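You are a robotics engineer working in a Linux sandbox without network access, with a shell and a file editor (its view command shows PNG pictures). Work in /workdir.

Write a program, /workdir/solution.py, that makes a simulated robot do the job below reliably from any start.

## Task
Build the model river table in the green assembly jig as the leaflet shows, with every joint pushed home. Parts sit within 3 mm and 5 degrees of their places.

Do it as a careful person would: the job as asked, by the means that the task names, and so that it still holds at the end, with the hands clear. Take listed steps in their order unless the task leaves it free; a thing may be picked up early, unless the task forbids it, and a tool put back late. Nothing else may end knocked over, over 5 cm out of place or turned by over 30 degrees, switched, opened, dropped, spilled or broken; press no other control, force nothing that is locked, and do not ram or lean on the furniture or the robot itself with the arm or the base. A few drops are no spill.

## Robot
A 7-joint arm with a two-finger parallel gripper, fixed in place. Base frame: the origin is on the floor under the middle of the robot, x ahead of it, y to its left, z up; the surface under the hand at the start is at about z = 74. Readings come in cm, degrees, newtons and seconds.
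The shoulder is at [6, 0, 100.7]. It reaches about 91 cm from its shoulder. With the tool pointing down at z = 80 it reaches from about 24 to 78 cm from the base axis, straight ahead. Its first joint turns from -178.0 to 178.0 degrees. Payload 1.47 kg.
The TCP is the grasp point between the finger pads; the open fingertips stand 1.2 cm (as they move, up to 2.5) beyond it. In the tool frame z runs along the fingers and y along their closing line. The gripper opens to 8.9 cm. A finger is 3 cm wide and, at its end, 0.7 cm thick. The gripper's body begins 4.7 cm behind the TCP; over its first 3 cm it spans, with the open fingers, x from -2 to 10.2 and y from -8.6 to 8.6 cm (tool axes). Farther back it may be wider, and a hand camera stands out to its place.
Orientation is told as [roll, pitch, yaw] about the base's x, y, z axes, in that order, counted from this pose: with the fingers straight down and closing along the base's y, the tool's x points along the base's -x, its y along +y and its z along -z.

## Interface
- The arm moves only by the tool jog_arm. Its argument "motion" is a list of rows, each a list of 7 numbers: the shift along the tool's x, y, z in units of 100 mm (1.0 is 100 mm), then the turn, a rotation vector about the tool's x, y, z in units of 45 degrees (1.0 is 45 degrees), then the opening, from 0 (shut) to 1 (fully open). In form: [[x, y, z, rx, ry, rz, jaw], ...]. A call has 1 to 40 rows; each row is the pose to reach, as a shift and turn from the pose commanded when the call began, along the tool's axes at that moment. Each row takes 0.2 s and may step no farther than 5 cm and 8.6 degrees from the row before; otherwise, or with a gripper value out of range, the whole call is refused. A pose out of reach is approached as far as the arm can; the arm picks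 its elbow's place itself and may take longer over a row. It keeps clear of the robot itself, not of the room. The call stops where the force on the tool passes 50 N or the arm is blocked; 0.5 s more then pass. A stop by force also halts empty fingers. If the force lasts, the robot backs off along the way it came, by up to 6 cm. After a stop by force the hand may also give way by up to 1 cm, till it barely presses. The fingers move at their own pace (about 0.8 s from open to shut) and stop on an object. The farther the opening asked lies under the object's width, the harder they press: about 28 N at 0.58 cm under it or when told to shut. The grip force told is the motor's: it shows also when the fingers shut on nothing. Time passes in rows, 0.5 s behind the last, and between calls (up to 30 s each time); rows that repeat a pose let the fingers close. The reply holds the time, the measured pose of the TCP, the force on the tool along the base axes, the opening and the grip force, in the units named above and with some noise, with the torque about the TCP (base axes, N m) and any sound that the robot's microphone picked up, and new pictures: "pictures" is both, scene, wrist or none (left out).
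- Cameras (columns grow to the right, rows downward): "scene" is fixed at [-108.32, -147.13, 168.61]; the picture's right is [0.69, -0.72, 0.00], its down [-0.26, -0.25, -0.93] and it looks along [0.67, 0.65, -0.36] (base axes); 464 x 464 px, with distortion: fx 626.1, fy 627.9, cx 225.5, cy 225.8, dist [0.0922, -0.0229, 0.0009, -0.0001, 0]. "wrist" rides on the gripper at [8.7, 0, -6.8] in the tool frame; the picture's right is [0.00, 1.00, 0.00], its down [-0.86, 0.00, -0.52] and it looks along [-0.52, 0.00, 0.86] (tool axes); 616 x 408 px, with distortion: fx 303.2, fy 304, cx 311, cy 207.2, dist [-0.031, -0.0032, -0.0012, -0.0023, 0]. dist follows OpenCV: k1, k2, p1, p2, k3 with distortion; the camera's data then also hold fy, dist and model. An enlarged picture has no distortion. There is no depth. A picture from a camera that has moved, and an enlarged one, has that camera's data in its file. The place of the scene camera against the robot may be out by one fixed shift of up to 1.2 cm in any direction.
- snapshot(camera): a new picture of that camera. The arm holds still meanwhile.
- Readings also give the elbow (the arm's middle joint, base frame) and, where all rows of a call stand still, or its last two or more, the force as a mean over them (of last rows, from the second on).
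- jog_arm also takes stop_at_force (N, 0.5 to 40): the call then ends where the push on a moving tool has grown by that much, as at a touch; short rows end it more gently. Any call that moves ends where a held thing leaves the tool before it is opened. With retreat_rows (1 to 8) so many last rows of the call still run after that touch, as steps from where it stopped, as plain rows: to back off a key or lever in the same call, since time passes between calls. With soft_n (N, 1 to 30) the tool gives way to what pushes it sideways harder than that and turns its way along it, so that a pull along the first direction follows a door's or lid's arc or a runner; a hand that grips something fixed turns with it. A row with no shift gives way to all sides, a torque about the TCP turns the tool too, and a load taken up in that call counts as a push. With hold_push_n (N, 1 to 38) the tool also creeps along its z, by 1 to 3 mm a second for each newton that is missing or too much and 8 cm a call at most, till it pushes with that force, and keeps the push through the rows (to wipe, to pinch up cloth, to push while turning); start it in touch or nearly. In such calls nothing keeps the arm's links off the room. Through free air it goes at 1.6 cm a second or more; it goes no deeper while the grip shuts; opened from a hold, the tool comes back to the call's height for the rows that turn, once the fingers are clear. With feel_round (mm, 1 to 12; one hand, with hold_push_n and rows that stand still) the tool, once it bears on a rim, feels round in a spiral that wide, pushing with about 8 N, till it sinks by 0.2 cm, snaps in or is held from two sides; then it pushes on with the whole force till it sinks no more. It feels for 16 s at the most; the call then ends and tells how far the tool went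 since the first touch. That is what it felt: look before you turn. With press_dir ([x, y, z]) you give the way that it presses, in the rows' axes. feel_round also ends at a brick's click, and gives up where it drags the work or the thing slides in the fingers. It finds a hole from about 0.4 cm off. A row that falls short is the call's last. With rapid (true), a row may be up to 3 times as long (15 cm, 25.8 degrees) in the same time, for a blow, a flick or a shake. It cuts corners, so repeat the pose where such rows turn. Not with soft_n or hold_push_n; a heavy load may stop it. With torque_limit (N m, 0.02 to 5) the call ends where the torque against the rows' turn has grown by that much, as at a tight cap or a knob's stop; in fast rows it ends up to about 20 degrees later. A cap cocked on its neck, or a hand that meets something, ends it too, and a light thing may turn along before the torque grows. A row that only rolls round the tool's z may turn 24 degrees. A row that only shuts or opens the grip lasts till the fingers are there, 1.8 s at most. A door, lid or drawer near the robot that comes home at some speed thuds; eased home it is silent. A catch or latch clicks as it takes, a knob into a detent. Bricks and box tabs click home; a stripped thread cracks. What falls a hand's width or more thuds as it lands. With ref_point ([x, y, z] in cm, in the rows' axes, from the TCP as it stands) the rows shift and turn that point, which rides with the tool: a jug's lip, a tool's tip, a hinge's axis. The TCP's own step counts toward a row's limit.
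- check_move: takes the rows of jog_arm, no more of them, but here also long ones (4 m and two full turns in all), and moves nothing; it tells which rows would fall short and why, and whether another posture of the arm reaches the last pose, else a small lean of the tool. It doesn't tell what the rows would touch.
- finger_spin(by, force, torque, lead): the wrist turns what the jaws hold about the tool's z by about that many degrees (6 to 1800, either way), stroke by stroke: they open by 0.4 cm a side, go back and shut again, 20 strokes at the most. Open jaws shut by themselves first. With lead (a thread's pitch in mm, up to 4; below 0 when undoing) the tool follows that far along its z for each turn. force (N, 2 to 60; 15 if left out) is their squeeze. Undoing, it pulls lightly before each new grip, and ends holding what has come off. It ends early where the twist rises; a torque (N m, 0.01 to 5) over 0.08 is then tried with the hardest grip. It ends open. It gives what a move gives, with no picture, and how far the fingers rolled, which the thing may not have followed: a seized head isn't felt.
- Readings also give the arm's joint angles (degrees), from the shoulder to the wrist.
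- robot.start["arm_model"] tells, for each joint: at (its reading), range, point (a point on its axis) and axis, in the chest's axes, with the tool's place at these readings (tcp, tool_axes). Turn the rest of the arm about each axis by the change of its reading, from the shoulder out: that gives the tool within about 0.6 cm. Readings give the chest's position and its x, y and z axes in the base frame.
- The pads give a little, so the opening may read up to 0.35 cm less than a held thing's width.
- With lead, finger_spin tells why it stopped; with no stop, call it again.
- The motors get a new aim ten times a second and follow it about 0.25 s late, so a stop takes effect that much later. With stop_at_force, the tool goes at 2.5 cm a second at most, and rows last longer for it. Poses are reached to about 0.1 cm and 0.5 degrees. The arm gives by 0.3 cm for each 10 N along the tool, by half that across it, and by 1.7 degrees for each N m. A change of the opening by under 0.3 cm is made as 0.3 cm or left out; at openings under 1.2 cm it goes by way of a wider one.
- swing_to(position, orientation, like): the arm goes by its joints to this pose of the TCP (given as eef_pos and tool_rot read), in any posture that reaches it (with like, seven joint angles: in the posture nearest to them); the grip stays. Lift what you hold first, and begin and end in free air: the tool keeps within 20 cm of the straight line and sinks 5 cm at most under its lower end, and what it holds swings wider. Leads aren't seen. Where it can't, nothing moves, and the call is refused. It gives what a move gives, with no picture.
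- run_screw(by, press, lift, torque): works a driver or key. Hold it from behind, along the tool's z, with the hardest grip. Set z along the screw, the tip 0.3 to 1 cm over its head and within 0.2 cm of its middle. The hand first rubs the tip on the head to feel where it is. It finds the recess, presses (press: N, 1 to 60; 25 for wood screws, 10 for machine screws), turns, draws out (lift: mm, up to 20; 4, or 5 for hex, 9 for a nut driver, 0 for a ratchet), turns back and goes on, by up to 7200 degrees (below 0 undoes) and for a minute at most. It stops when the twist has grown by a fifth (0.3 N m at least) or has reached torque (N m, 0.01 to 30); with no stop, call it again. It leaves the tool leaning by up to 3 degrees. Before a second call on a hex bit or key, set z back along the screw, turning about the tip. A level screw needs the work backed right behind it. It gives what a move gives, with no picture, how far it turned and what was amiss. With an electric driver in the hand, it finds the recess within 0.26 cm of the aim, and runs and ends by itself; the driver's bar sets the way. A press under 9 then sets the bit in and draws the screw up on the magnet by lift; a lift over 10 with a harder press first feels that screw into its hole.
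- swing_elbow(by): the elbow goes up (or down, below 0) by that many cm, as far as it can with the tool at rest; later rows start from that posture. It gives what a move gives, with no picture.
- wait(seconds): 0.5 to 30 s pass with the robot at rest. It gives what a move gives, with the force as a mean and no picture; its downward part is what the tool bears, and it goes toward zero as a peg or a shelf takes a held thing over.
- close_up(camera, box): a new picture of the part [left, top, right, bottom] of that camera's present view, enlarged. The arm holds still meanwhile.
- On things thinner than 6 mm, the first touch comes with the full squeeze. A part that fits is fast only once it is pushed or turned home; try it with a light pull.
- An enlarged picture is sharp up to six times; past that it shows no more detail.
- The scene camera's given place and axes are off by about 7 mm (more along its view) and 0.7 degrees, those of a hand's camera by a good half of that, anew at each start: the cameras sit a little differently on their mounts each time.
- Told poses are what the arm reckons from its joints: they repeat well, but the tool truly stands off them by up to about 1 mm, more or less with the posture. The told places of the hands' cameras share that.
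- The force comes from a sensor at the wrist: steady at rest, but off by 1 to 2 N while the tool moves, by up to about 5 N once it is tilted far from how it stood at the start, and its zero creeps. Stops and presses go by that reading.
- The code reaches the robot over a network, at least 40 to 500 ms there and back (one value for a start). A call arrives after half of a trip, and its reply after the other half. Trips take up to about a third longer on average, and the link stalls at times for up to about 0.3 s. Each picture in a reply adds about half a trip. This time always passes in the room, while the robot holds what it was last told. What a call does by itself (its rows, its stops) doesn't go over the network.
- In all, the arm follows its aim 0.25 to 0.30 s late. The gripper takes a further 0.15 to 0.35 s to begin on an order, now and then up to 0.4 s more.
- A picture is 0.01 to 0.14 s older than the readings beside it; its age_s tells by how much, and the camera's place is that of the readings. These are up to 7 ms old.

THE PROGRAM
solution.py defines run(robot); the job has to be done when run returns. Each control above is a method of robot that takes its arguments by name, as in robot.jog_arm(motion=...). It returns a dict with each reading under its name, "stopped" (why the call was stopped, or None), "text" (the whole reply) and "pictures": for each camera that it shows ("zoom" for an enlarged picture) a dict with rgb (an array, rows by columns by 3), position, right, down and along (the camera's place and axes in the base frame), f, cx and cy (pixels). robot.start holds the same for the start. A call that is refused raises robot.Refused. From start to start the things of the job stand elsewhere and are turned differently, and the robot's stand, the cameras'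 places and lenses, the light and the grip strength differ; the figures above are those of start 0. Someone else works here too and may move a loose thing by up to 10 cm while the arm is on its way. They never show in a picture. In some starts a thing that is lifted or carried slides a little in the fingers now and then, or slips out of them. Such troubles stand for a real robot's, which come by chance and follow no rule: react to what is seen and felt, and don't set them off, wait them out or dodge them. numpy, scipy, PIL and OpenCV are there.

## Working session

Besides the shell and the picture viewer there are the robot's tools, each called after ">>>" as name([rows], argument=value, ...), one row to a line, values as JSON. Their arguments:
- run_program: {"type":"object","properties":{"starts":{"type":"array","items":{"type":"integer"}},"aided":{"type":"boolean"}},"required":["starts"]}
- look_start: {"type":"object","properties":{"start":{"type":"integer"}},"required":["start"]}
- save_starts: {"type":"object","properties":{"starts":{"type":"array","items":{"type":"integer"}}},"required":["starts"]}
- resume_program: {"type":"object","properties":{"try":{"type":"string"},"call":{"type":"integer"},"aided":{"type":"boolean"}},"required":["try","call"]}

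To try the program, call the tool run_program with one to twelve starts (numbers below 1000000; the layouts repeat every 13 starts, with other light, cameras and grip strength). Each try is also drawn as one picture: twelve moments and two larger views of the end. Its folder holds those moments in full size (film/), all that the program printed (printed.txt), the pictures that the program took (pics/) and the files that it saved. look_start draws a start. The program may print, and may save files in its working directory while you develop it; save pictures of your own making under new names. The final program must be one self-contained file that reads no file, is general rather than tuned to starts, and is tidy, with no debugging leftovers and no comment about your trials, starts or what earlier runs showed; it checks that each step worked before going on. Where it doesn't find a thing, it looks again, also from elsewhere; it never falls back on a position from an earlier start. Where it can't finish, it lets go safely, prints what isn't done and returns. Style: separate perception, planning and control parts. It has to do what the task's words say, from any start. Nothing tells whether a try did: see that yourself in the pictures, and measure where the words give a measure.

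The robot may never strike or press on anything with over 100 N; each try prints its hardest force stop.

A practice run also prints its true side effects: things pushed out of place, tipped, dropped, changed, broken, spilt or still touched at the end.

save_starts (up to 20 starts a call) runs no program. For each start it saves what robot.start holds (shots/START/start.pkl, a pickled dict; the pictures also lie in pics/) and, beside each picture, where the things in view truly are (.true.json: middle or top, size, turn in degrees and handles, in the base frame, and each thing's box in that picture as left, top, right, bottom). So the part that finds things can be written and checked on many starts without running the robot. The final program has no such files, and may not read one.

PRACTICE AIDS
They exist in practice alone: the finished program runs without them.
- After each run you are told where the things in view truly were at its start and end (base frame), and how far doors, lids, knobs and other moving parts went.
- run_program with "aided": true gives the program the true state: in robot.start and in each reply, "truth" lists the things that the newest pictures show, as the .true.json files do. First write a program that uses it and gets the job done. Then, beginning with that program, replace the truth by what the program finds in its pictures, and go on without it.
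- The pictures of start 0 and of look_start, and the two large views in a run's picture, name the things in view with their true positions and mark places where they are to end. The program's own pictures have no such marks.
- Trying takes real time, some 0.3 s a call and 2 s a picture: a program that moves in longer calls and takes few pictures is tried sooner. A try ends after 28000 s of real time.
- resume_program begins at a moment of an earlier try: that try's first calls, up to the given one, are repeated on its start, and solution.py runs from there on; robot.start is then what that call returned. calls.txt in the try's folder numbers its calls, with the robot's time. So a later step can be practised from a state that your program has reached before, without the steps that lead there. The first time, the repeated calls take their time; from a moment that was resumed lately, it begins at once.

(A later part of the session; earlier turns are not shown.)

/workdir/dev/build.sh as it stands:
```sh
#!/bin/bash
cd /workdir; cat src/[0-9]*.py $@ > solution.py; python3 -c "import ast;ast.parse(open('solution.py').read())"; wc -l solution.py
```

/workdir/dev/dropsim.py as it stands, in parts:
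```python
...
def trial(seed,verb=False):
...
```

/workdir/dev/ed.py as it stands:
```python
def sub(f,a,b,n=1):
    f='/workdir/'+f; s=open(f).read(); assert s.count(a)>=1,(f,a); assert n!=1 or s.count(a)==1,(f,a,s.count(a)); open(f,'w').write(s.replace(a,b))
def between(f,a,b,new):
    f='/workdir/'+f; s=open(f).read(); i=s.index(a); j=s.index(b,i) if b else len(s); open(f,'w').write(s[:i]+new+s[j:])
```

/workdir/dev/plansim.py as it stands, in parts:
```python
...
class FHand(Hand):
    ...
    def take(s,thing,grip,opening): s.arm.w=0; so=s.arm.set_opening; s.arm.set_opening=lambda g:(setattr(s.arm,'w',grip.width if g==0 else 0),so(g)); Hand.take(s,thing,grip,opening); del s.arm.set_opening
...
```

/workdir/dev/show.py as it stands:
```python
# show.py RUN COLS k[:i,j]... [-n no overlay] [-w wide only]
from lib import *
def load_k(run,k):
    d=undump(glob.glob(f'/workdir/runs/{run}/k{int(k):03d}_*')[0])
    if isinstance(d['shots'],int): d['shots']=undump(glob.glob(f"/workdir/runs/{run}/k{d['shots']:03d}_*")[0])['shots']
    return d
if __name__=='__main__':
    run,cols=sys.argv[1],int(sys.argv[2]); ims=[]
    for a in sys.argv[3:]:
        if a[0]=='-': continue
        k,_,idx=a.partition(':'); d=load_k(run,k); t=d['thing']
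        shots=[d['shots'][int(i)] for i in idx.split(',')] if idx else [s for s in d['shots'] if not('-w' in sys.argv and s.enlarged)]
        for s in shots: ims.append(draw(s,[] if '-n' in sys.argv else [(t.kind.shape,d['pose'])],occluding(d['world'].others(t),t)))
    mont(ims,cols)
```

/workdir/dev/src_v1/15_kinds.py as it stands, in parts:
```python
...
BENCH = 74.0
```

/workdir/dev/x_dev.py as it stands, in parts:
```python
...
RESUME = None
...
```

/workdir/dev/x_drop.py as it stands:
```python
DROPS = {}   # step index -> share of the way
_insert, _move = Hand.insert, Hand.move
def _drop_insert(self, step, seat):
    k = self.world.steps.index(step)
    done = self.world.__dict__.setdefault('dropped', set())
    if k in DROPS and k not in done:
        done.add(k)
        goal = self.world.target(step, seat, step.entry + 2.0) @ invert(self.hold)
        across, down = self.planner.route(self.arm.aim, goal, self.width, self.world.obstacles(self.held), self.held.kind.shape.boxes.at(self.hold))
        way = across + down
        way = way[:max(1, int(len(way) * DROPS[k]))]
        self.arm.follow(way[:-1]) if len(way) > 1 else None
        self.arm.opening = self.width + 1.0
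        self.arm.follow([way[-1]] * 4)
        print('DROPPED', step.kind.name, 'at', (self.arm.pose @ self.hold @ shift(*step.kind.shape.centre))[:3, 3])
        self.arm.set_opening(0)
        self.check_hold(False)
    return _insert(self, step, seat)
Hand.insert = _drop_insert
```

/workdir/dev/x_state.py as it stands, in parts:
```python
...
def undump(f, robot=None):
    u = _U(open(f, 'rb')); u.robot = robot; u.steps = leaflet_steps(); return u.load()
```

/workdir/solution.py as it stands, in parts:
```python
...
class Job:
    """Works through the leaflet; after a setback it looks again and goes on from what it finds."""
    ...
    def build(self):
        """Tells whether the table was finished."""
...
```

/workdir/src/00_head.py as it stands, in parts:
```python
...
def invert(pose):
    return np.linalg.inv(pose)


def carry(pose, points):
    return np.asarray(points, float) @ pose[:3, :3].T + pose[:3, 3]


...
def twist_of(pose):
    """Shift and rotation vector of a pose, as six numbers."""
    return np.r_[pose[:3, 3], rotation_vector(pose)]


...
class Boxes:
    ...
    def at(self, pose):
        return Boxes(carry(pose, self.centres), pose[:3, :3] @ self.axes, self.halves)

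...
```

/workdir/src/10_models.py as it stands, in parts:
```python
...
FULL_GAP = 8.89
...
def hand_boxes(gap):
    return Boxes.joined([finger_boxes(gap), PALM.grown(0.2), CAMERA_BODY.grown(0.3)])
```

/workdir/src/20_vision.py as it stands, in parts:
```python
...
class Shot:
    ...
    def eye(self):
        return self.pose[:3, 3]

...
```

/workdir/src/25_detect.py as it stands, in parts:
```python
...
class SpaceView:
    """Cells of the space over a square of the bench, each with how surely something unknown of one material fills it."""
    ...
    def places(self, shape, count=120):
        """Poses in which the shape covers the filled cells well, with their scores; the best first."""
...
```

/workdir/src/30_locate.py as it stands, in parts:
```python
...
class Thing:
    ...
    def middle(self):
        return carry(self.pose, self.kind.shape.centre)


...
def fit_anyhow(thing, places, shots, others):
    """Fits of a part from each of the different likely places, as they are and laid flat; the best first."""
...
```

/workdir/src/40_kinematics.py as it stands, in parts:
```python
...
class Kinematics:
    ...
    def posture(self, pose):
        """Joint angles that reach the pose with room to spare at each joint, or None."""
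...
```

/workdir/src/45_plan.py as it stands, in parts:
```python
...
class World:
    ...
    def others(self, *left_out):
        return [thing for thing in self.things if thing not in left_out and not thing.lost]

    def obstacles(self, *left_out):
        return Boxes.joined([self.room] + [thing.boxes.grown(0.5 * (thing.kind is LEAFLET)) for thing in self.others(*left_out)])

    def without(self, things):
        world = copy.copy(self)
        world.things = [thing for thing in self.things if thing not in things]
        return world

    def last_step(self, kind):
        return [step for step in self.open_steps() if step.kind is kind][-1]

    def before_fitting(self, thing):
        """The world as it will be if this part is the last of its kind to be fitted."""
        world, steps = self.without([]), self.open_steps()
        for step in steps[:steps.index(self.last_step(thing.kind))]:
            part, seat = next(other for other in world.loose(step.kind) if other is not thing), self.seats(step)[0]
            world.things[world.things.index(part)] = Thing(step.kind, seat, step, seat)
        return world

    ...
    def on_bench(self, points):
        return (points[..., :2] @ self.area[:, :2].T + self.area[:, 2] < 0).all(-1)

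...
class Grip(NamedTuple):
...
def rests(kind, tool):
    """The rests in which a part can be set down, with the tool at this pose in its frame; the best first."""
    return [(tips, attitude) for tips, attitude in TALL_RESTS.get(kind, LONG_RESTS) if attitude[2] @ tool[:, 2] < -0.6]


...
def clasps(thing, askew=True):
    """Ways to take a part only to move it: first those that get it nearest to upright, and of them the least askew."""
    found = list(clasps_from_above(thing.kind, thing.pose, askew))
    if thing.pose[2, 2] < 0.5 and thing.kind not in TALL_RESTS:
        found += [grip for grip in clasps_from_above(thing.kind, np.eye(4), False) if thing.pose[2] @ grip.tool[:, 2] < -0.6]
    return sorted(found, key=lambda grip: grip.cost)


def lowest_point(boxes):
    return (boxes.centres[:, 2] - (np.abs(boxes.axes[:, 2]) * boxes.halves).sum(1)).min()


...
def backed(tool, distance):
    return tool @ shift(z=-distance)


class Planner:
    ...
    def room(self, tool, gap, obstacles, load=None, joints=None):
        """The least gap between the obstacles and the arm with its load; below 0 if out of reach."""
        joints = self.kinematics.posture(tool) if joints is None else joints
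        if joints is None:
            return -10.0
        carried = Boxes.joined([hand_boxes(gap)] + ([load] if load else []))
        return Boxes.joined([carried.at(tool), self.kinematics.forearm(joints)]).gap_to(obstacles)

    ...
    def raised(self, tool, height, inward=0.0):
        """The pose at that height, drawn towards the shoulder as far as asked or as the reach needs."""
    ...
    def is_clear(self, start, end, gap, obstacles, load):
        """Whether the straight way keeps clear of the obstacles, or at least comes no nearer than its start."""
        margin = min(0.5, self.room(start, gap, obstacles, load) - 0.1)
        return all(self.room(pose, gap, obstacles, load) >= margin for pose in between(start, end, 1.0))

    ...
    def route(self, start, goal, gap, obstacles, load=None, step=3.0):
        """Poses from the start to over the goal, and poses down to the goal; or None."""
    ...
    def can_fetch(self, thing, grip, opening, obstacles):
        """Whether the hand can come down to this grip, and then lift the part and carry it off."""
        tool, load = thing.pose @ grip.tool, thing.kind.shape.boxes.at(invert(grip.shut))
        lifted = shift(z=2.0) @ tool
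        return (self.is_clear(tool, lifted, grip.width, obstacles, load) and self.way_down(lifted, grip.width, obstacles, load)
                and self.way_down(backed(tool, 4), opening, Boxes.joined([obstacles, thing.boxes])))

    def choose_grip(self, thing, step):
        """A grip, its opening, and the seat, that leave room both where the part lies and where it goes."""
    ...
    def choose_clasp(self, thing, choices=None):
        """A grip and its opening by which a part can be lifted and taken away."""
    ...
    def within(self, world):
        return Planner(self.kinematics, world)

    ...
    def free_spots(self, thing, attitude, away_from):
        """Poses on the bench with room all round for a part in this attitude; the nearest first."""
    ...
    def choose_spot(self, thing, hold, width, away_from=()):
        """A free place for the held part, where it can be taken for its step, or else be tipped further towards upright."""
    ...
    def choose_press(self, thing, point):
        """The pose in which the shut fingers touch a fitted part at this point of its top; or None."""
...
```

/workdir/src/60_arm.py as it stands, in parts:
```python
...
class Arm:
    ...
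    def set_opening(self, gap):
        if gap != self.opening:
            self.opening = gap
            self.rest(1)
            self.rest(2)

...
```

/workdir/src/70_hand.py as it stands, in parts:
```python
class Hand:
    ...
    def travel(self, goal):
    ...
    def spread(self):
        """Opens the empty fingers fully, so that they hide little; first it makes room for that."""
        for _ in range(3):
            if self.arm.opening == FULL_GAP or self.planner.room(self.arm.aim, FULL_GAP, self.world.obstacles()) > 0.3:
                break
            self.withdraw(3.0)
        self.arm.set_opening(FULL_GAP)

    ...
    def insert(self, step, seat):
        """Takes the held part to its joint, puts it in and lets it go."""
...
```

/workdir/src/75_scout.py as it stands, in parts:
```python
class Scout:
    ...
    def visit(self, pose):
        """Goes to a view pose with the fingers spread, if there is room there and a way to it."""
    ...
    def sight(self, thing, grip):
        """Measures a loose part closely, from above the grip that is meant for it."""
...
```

```bash
cd /workdir/dev; cat > t30.py <<'E'
from dropsim import *
j,t,p0=trial(106,True); pl=j.planner; a=j.hand.arm.aim; ob=j.world.obstacles()
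print(twist_of(a),a[:3,2],j.hand.arm.opening,pl.room(a,FULL_GAP,ob),pl.kinematics.posture(a))
for d in (0,2,5,10): print(d,pl.kinematics.posture(backed(a,d)),pl.room(backed(a,d),FULL_GAP,ob))
for h in (78,80,84,90,100,110):
    r=pl.raised(a,h); print(h,r and (r[0][:3,3],r[1],pl.room(r[0],FULL_GAP,ob),pl.is_clear(a,r[0],FULL_GAP,ob,None)))
E
python3 t30.py
```

```text
   ==== relocate river t 0
   clasp 36.8 6.0600000000000005 [ 0.65   0.158 -0.743] [-0.818 -0.159 -2.308]
   spot [  2.743  62.156  89.    -19.364  88.479  19.364]
   ==== relocate river t 0
   clasp 7.466666666666667 6.260000000000001 [-0.622 -0.121 -0.774] [-1.218 -0.237  3.792]
   spot [  3.47   57.49   74.      0.      0.    114.689]
   ==== step 12 river t 0
106 lay 8 k 12 river up [ 0.  0. -1.] gap 0.9 there is no view of the river moves 2 [] 21
[   6.033   53.922   80.054  -59.735 -116.454  -29.135] [-0.46   0.64  -0.616] 8.89 1.2511383789763366 [  81.803   21.122    0.     129.502  109.454   35.408 -144.068]
0 [  81.803   21.122    0.     129.502  109.454   35.408 -144.068] 1.2511383789763366
2 [  80.237   17.67     0.     132.33   106.931   35.949 -142.637] -0.7125377133515904
5 [  77.691   12.44     0.     136.32   102.666   36.887 -140.061] -1.2591749611719156
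10 [  72.784    3.614    0.     142.232   94.341   39.078 -134.744] -0.8572989628543763
78 (array([ 6.033, 53.922, 80.054]), array([  81.803,   21.122,    0.   ,  129.502,  109.454,   35.408, -144.068]), np.float64(1.2511383789763366), True)
80 (array([ 6.033, 53.922, 80.054]), array([  81.803,   21.122,    0.   ,  129.502,  109.454,   35.408, -144.068]), np.float64(1.2511383789763366), True)
84 (array([ 6.033, 53.922, 84.   ]), array([  82.225,   15.006,    0.   ,  131.087,  103.616,   33.903, -136.538]), np.float64(-1.7024586905133265), False)
90 (array([ 6.033, 53.922, 90.   ]), array([  82.605,    6.437,    0.   ,  132.471,   93.102,   32.622, -123.621]), np.float64(1.8098714786622736), False)
100 (array([  6.033,  53.922, 100.   ]), array([  82.05 ,   -5.066,    0.   ,  131.354,   73.735,   34.51 , -100.927]), 6.0, False)
110 (array([  6.033,  53.922, 110.   ]), array([ 80.307, -11.873,   0.   , 124.642,  57.787,  41.53 , -81.884]), 6.0, False)
```

```bash
cd /workdir; cat > /tmp/e11.py <<'E'
import sys; sys.path.insert(0,'/workdir/dev')
from ed import *
P='src/45_plan.py'; S='src/75_scout.py'; H='src/70_hand.py'
between(P,'    def choose_spot(','    def choose_press(','''    def choose_spot(self, thing, hold, width, away_from=()):
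        """A free place for the held part, where it can be taken for its step, or else be tipped further towards upright."""
        kind, world, held = thing.kind, self.world, Grip(0, invert(hold), width)
        obstacles = world.obstacles(thing)
        now, later = self.within(world.without([thing])), self.within(world.before_fitting(thing).without([thing]))
        for tips, attitude in rests(kind, held.tool):
            lying = Thing(kind, on_bench(kind, attitude, thing.middle))
            if lowest_point(hand_boxes(width).at(lying.pose @ held.tool)) < BENCH + 0.1:
                continue
            onward = [grip for grip in clasps(lying, askew=False) if rests(kind, grip.shut)[0][0] < tips]
            for placed in (Thing(kind, pose) for pose in self.free_spots(thing, attitude, away_from)):
                opening = self.opening(placed.pose @ held.tool, width, obstacles, (0.9,))
                if (opening and (now.choose_clasp(placed, onward) if tips else later.choose_grip(placed, world.last_step(kind)))
                        and self.can_fetch(placed, held, opening, obstacles)):
                    return placed.pose
        return None

''')
between(H,'    def spread(self):','    def take(self','')
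between(S,'    def visit(self, pose):','    def sight(self','''    def visit(self, pose):
        """Goes to a view pose, if there is room there and a way to it, and spreads the fingers so that they hide little."""
        arm, obstacles = self.arm, self.world.obstacles()
        if (pose is None or min(self.planner.room(pose, gap, obstacles) for gap in (arm.opening, FULL_GAP)) < 0.5
                or not self.planner.route(arm.aim, pose, arm.opening, obstacles)):
            return False
        self.hand.travel(pose)
        arm.set_opening(FULL_GAP)
        return True

''')
E
python3 /tmp/e11.py; grep -n "spread()" src/*.py; cd dev; (timeout 500 python3 dropsim.py 106 140 > /tmp/p1.txt 2>&1 &  (python3 plansim.py 3 4 5 10 0; timeout 300 python3 dropsim.py 140 165) > /tmp/p2.txt 2>&1; wait); cat /tmp/p1.txt /tmp/p2.txt | awk '!/True moves/ || $NF>25'; cat /tmp/p[12].txt | wc -l
```

```text
110 lay 8 k 12 river up [0. 0. 1.] gap 0.0 True moves 1 [] 56
125 lay 7 k 11 walnut half up [ 0.  0. -1.] gap 0.0 True moves 2 [] 29
3 True [('walnut half', 1), ('bearer', 1)] 20
4 True [('foot', 1), ('bearer', 1), ('bearer', 1), ('walnut half', 1)] 25
5 True [('foot', 1), ('leg', 1), ('leg', 1)] 79
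10 True [('bearer', 1), ('bearer', 1)] 23
0 True [] 13
64
```

```bash
cd /workdir; cat > dev/mkd.sh <<'E'
#!/bin/bash
# mkd.sh DROPS [checkpoint]
cd /workdir; dev/build.sh dev/x_state.py dev/x_dev.py dev/x_drop.py
sed -i "s/^DROPS = {}/DROPS = {$1}/; s/Job.SETBACKS = 6/Job.SETBACKS = 10/" solution.py
[ -n "$2" ] && sed -i "s#^RESUME = None#RESUME = '/workdir/runs/$2.pkl'#" solution.py
grep -n '^RESUME\|^DROPS' solution.py
E
chmod +x dev/mkd.sh; dev/mkd.sh "6: 0.5, 8: 0.6, 11: 0.6" 026_start7/c0499
```

```text
2349 solution.py
2319:RESUME = '/workdir/runs/026_start7/c0499.pkl'
2331:DROPS = {6: 0.5, 8: 0.6, 11: 0.6}   # step index -> share of the way
```

>>> resume_program(try="026_start7", call=499)

```text
start 7: the program ran to its end; ended at 1453 s after 506 calls; force stops 0; side effects: none; picture: runs/027_start7/film.png
truly, at the start (base frame, cm): table foot middle [47.2, -27.0, 75.3], turned -14.0 degrees; table leg middle [59.9, -28.5, 80.5], turned -90.0 degrees; tusk wedge middle [59.9, -38.8, 77.4], turned -90.0 degrees; top bearer middle [47.3, -53.8, 75.6], turned 86.0 degrees; walnut top half middle [46.9, 13.1, 74.8], turned 176.0 degrees; table foot middle [43.7, -38.8, 75.3], turned 94.0 degrees; table leg middle [59.9, -33.5, 80.5], turned -90.0 degrees; tusk wedge middle [59.9, -43.2, 77.4], turned -90.0 degrees; top bearer middle [42.2, -45.9, 75.6], turned -80.0 degrees; walnut top half middle [49.0, 33.6, 74.8], turned 5.0 degrees; foot rail middle [39.7, -9.0, 75.0], turned -89.0 degrees; slotted stretcher middle [30.3, -16.6, 75.1], turned 95.0 degrees; resin river middle [45.7, 23.1, 74.8], turned -6.0 degrees; slotted block middle [59.9, -36.0, 75.0], turned -90.0 degrees
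truly, at the end (base frame, cm): table foot middle [50.8, 2.8, 76.2], turned 90.0 degrees; table leg middle [50.8, 2.8, 81.9], turned 90.0 degrees; tusk wedge middle [50.4, -29.7, 74.3], turned 146.0 degrees; top bearer middle [47.3, -53.8, 75.6], turned 86.0 degrees; walnut top half middle [46.9, 13.1, 74.8], turned 176.0 degrees; table foot middle [50.8, -16.3, 76.2], turned -90.0 degrees; table leg middle [50.8, -16.4, 81.9], turned -90.0 degrees; tusk wedge middle [50.8, -17.6, 81.8], turned 90.0 degrees; top bearer middle [42.2, -45.9, 75.6], turned -80.0 degrees; walnut top half middle [49.0, 33.6, 74.8], turned 5.0 degrees; foot rail middle [50.8, -6.8, 76.4], turned -90.0 degrees; slotted stretcher middle [50.8, -6.9, 81.6], turned 90.0 degrees; resin river middle [45.7, 23.1, 74.8], turned -6.0 degrees; leaflet middle [77.8, 2.9, 87.3], turned -90.0 degrees; slotted block middle [59.9, -36.0, 75.0], turned -90.0 degrees
.83
clasp 5.23 2.1 [ 0.41  0.53 -0.74] [2.67 0.   5.01]
at grip wedge 5.23 2.1 True [ 0.01 -0.02 -0.03  0.12  0.1   0.  ] 0.88 0.62 [ 0.01  0.04 -0.02  0.15 -0.18  0.03]
shut 0.72 0.7 21.0 [-0.2, 1.2, -0.5]
[k29] hold [ 0.01 -0.02 -0.    0.03  0.01 -0.09] 1.0 1.0
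spot [ 43.5  -32.47  74.     0.     0.   112.32]
stopped: stopped in row 5: the held thing left the tool; the commanded pose is now the measured one 12.85 57.8 [-0.3, 1.4, -0.4] 0.0
Setback: the wedge slipped out of the fingers.
[c859]
loose bearer 0.75 0.68 847.0 0.02
loose slotted block 0.87 0.84 443.7 0.01
loose wedge 0.63 0.5 85.7 0.08
[k30] search wedge 6 [np.float32(0.83)] [0.98 0.88 0.81 0.81 0.78 0.76 0.53 0.46]
[k31] found [ 50.41 -29.55  74.2   89.39 -22.79 -29.35] [-0.08  1.   -0.02] 0.85 0.76
[c909]
==== step 6 wedge t 1315.8
[k32] sight wedge [ 0.02 -0.05  0.   -0.09  0.04 -0.29] 0.93 0.79
at grip wedge 0.0 2.3 True [ 0.01 -0.02 -0.04  0.06 -0.08 -0.19] 0.72 0.38 [ 0.02 -0.05 -0.   -0.86  0.13 -0.07]
shut 0.72 0.7 21.1 [-0.3, 1.2, 0.4]
[k33] hold [-0.01  0.   -0.08  0.   -0.01 -0.  ] 0.95 0.88
[k34] hold [-0.   -0.   -0.    0.01  0.    0.01] 0.93 0.91
trim [0.03 0.02]
wedge over 0.01 0 [ 10.68  -0.07   8.27   5.64   0.69 179.83] [-0.2, 1.2, 0.3]
wedge down True [ 10.68  -0.07   5.32   5.64   0.69 179.83] [-0.3, 1.4, 0.1]
doubt wedge [-0.08 -0.03 -0.45 -0.19  0.46  0.6 ] 0.61 0.33 22.3 [0.06 0.02 0.03 0.47 1.66 1.48]
[k35] inspect wedge [ 0.03  0.02 -0.45  0.21 -0.37 -0.42] 0.7 0.38 41.5 0.05
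[c971]
[k36] inspect foot [ 0.01 -0.02 -0.02  0.07 -0.1   0.52] 0.72 0.6 110.8 0.01
[k37] inspect foot [-0.08  0.04 -0.02  0.12  0.03  0.5 ] 0.71 0.6 110.6 0.01
[k38] inspect foot rail [-0.03  0.04 -0.01  0.6   0.13 -0.24] 0.59 0.35 280.0 0.01
[k39] inspect leg [ 0.06 -0.05 -0.   -0.    0.02  0.29] 0.62 0.57 256.4 0.01
[k40] inspect leg [-0.12  0.03  0.04 -0.07 -0.09  1.12] 0.66 0.45 155.8 0.01
[k41] inspect stretcher [ 0.08 -0.05  0.02  0.19  0.09  0.04] 0.57 0.35 254.2 0.01
[k42] inspect wedge [-0.02  0.03 -0.47  0.69 -0.07 -0.38] 0.66 0.49 30.4 0.02
[c1004]
Setback: the hand can't get at the wedge.
[c1004]
Setback: the hand can't get at the wedge.
[c1004]
Setback: the hand can't get at the wedge.
[c1004]
Setback: the hand can't get at the wedge.
[c1004]
Setback: the hand can't get at the wedge.
[c1004]
Setback: the hand can't get at the wedge.
[c1004]
Setback: the hand can't get at the wedge.
[c1004]
RESULT False open ['wedge', 'bearer', 'bearer', 'walnut half', 'walnut half', 'river'] cpu 254
```

```bash
cd /workdir/dev; grep -v 'inspect\|^loose' ../runs/027_start7/printed.txt | sed -n 1,75p | cut -c1-170; python3 show.py 027_start7 3 28 29 31:0,1
```

```text
==== relocate leg t 684.3
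[k1] sight leg [-0.04 -0.   -0.03  0.06  0.01 -0.05] 0.86 0.43
clasp 30.96 2.6 [ 0.  0. -1.] [ 3.56 -0.    3.57]
at grip leg 30.96 2.6 True [-0.04 -0.01 -0.01  0.17 -0.1  -0.07] 0.76 0.5 [ 0.04 -0.02  0.01 -0.06 -0.03  0.04]
shut 1.22 1.2 20.7 [-0.5, 0.9, 0.2]
[k2] hold [-0.03 -0.03 -0.02 -0.21 -0.   -0.24] 0.8 0.66
spot [ 43.04 -37.18  76.74 -80.93 -44.74 -99.58]
[k3] hold [ 0.   -0.02 -0.01 -0.08 -0.    0.16] 0.84 0.67
[c530]
==== relocate leg t 727.3
[k4] sight leg [ 0.08  0.02 -0.08  0.06 -0.28  0.08] 0.82 0.16
clasp 3.1 2.6 [-0.28 -0.45 -0.85] [ 3.9  -0.    4.07]
at grip leg 3.1 2.6 True [-0.02 -0.02 -0.03  0.11  0.1  -0.02] 0.8 0.62 [-0.2  -0.04  0.09 -0.29  0.79  0.  ]
shut 1.22 1.2 21.2 [-0.8, 0.5, 1.9]
[k5] hold [ 0.04 -0.03  0.   -0.14  0.01 -0.06] 0.76 0.45
spot [  46.    -32.47   74.     -0.     -0.   -122.01]
[k6] hold [-0.    0.01  0.    0.05  0.07 -0.01] 0.81 0.62
stopped: stopped in row 12: the force on the tool changed by as much as was asked; the commanded pose now lies on the row's line, as far along as the tool got 0.2 0.23 [-
[c570]
==== step 4 leg t 783.1
[k7] sight leg [-0.08 -0.06 -0.09 -0.01  0.02  0.21] 0.84 0.76
at grip leg 0.0 7.2 True [-0.01  0.01  0.    0.28  0.21  0.  ] 0.66 0.52 [-0.01 -0.03 -0.05  0.1   0.12 -0.  ]
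shut 5.59 5.6 20.5 [-0.5, 0.8, 0.6]
[k8] hold [-0.02  0.    0.01  0.04 -0.05 -0.04] 0.85 0.73
[k9] hold [ 0.    0.   -0.    0.03  0.06 -0.06] 0.74 0.58
hover (0, 0) [-0.01  0.04  0.03  0.07 -0.13 -0.13]
stopped: stopped in row 18: the force on the tool changed by as much as was asked; the commanded pose now lies on the row's line, as far along as the tool got 0.22 0.15 [
down 0.02 [ 0.01  0.02  0.22  0.07 -0.03 -0.13] [-0.7, 0.8, 0.4]
spread [-9.63  0.01  1.27 -0.   -0.37 90.11] [0.1, -0.5, 0.4]
[c618]
==== step 5 stretcher t 847.0
[k11] sight stretcher [-0.13 -0.01  0.11 -0.01  0.01 -0.05] 0.93 0.25
at grip stretcher 0.0 4.0 True [-0.04  0.   -0.05  0.   -0.19 -0.04] 0.03 0.01 [-0.   -0.2   0.04  0.31  0.14  0.9 ]
Setback: the stretcher is not where it was.
[c634]
[k12] search stretcher 6 [np.float32(0.94)] [0.74 0.74 0.72 0.71 0.71 0.4  0.39 0.17]
swing by [-46.51   7.8   39.4    0.66  19.64  -2.   -18.39]
[k13] found [ 36.64 -19.56  75.03  -0.03   0.05  97.15] [-0.  0.  1.] 0.89 0.55
[c688]
==== step 5 stretcher t 957.7
[k14] sight stretcher [-0.01  0.02  0.03 -0.01 -0.04 -0.02] 0.92 0.33
at grip stretcher 0.0 4.0 True [-0.01 -0.01  0.01  0.1  -0.02 -0.07] 0.91 0.55 [ 0.03  0.02 -0.09  1.    0.36 -0.06]
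shut 2.39 2.4 21.1 [-0.6, 1.2, 0.2]
[k15] hold [-0.06 -0.02  0.01  0.02  0.07 -0.23] 0.97 0.93
[k16] hold [ 0.   -0.    0.   -0.    0.04  0.04] 0.94 0.9
hover (0, 0) [-0.   -0.01  0.02 -0.03  0.26 -0.08]
stopped: stopped in row 16: the force on the tool changed by as much as was asked; the commanded pose now lies on the row's line, as far along as the tool got 0.26 0.2 [-
down 0.05 [-0.03 -0.04  0.25 -0.03  0.16 -0.12] [-0.5, 1.0, 0.4]
[c738]
==== step 6 wedge t 1022.8
[k18] sight wedge [ 0.05 -0.01  0.   -0.11  0.07 -1.99] 0.95 0.86
at grip wedge 0.0 2.3 True [ 0.02 -0.02 -0.    0.03 -0.02  0.01] 0.75 0.38 [ 0.02  0.09 -0.01  0.95 -0.01 -0.21]
shut 0.72 0.7 20.9 [-0.5, 1.3, 0.4]
[k19] hold [-0.02 -0.01 -0.07  0.03 -0.02  0.03] 0.8 0.81
DROPPED wedge at [ 56.26 -28.91  94.56]
Setback: the wedge slipped out of the fingers.
[c760]
[k20] search wedge 6 [np.float32(0.79)] [0.79 0.63 0.55 0.54 0.53 0.51 0.51 0.46]
[k21] found [ 48.84 -30.23  74.48  39.14 -78.97  41.98] [1.   0.   0.08] 0.84 0.6
[c808]
[c840]
==== relocate wedge t 1179.8
[k28] sight wedge [ 0.02 -0.03  0.   -0.13 -0.08 -0.02] 0.97 0.83
clasp 5.23 2.1 [ 0.41  0.53 -0.74] [2.67 0.   5.01]
at grip wedge 5.23 2.1 True [ 0.01 -0.02 -0.03  0.12  0.1   0.  ] 0.88 0.62 [ 0.01  0.04 -0.02  0.15 -0.18  0.03]
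shut 0.72 0.7 21.0 [-0.2, 1.2, -0.5]
[k29] hold [ 0.01 -0.02 -0.    0.03  0.01 -0.09] 1.0 1.0
spot [ 43.5  -32.47  74.     0.     0.   112.32]
stopped: stopped in row 5: the held thing left the tool; the commanded pose is now the measured one 12.85 57.8 [-0.3, 1.4, -0.4] 0.0
Setback: the wedge slipped out of the fingers.
[c859]
[k30] search wedge 6 [np.float32(0.83)] [0.98 0.88 0.81 0.81 0.78 0.76 0.53 0.46]
[k31] found [ 50.41 -29.55  74.2   89.39 -22.79 -29.35] [-0.08  1.   -0.02] 0.85 0.76
[c909]
==== step 6 wedge t 1315.8
```

View /workdir/dev/a.png

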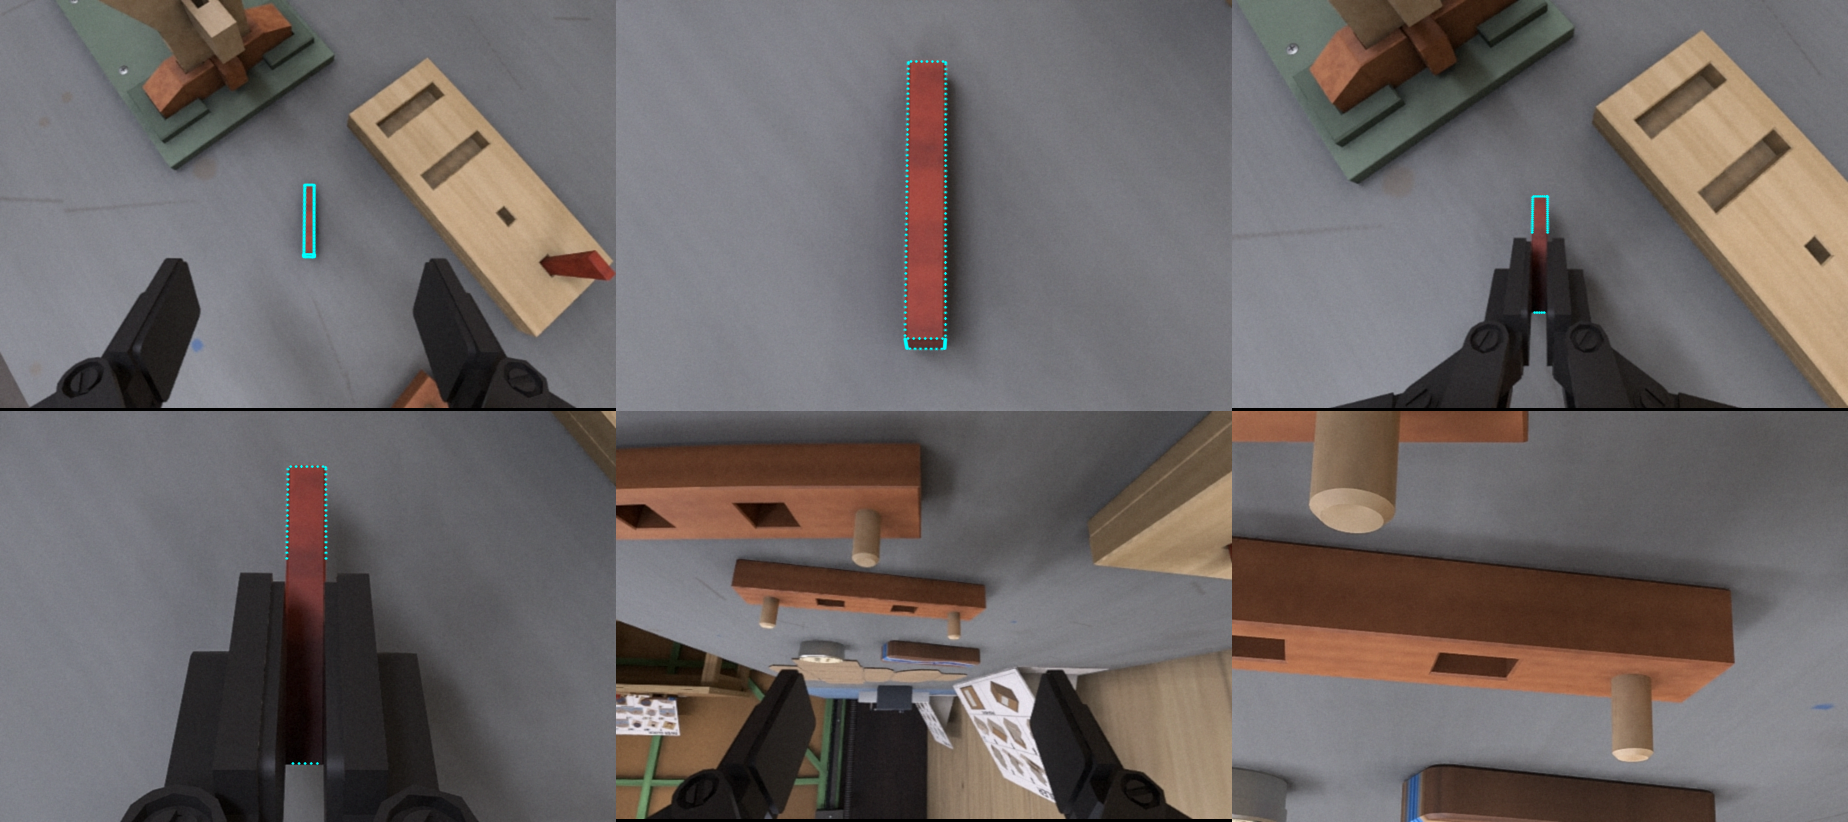

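```bash
cd /workdir/dev; cat > t31.py <<'E'
from show import *
j=undump('/workdir/runs/027_start7/c1004.pkl'); tint=j.hand.eye.tint
for k in (30,20):
    d=load_k('027_start7',k); t=d['thing']; sh=d['shots']; oth=d['world'].others(t)
    sp=SpaceView(sh,tint,t.kind.material,oth,np.r_[t.middle[:2],76],25,0.4); pl=sp.places(t.kind.shape)
    seen=[]
    for s,p in pl:
        m=carry(p,t.kind.shape.centre)
        if all(np.linalg.norm(m-x)>2 for x in seen): seen.append(m); print(round(s,2),m,p[2,:3])
    for f in fit_anyhow(t,pl,sh,oth)[:8]: print('   ',round(f.support,2),round(f.weakest,2),round(f.seen,1),carry(f.pose,t.kind.shape.centre),f.pose[2,:3])
E
python3 t31.py; python3 show.py 027_start7 3 30
```

```text
0.83 [ 50.491 -29.538  74.802] [-0.925  0.377  0.041]
0.67 [ 51.029 -52.526  75.932] [ 0.95  -0.28   0.138]
0.67 [ 47.921 -52.378  76.021] [-0.998 -0.036  0.061]
0.66 [ 44.862 -52.163  76.01 ] [-0.988 -0.149  0.047]
    0.98 0.86 6.1 [ 50.508 -52.962  74.661] [-0.962 -0.237  0.135]
    0.88 0.81 4.8 [ 43.474 -52.468  75.203] [-0.073  0.995 -0.065]
    0.81 0.66 129.1 [ 50.468 -29.667  74.165] [ 0.081  0.997 -0.013]
    0.81 0.65 128.4 [ 50.467 -29.668  74.167] [-0.065 -0.998 -0.014]
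    0.78 0.64 122.5 [ 50.459 -29.667  74.189] [-0. -1. -0.]
    0.76 0.59 127.0 [ 50.449 -29.666  74.174] [-0.077  0.997 -0.009]
    0.53 0.41 119.3 [ 50.465 -29.698  74.177] [-0.006 -1.     0.013]
    0.46 0.14 95.5 [ 47.591 -51.999  76.402] [-0.758 -0.65  -0.055]
0.79 [ 48.941 -30.201  74.858] [0.996 0.032 0.084]
0.63 [ 45.528 -50.558  77.048] [ 0.257 -0.692 -0.674]
0.6 [ 42.092 -45.351  76.   ] [-0.885  0.466  0.005]
0.6 [ 54.964 -16.77   77.676] [0.804 0.115 0.584]
0.59 [ 51.508 -52.479  75.963] [ 0.855 -0.461  0.237]
0.57 [ 39.681 -45.837  75.914] [0.892 0.438 0.113]
0.56 [ 45.749 -44.726  75.912] [ 0.912 -0.407  0.049]
    0.79 0.53 122.7 [ 48.811 -30.274  74.434] [ 0.997 -0.015  0.073]
    0.63 0.48 124.1 [ 48.806 -30.291  74.621] [-1. -0. -0.]
    0.55 0.06 60.5 [ 44.74  -49.823  77.456] [ 0.647 -0.757 -0.092]
    0.54 0.09 59.2 [ 46.127 -50.001  77.379] [ 0.644 -0.765  0.001]
    0.53 0.04 62.2 [ 44.959 -49.782  77.52 ] [0.644 0.751 0.149]
    0.51 0.13 66.3 [ 44.741 -49.538  77.777] [0.534 0.722 0.439]
    0.51 0.04 65.9 [ 45.43  -49.59   77.739] [ 0.595 -0.723 -0.351]
    0.46 0.11 98.6 [ 42.531 -45.268  75.567] [-0.274  0.962 -0.008]
```

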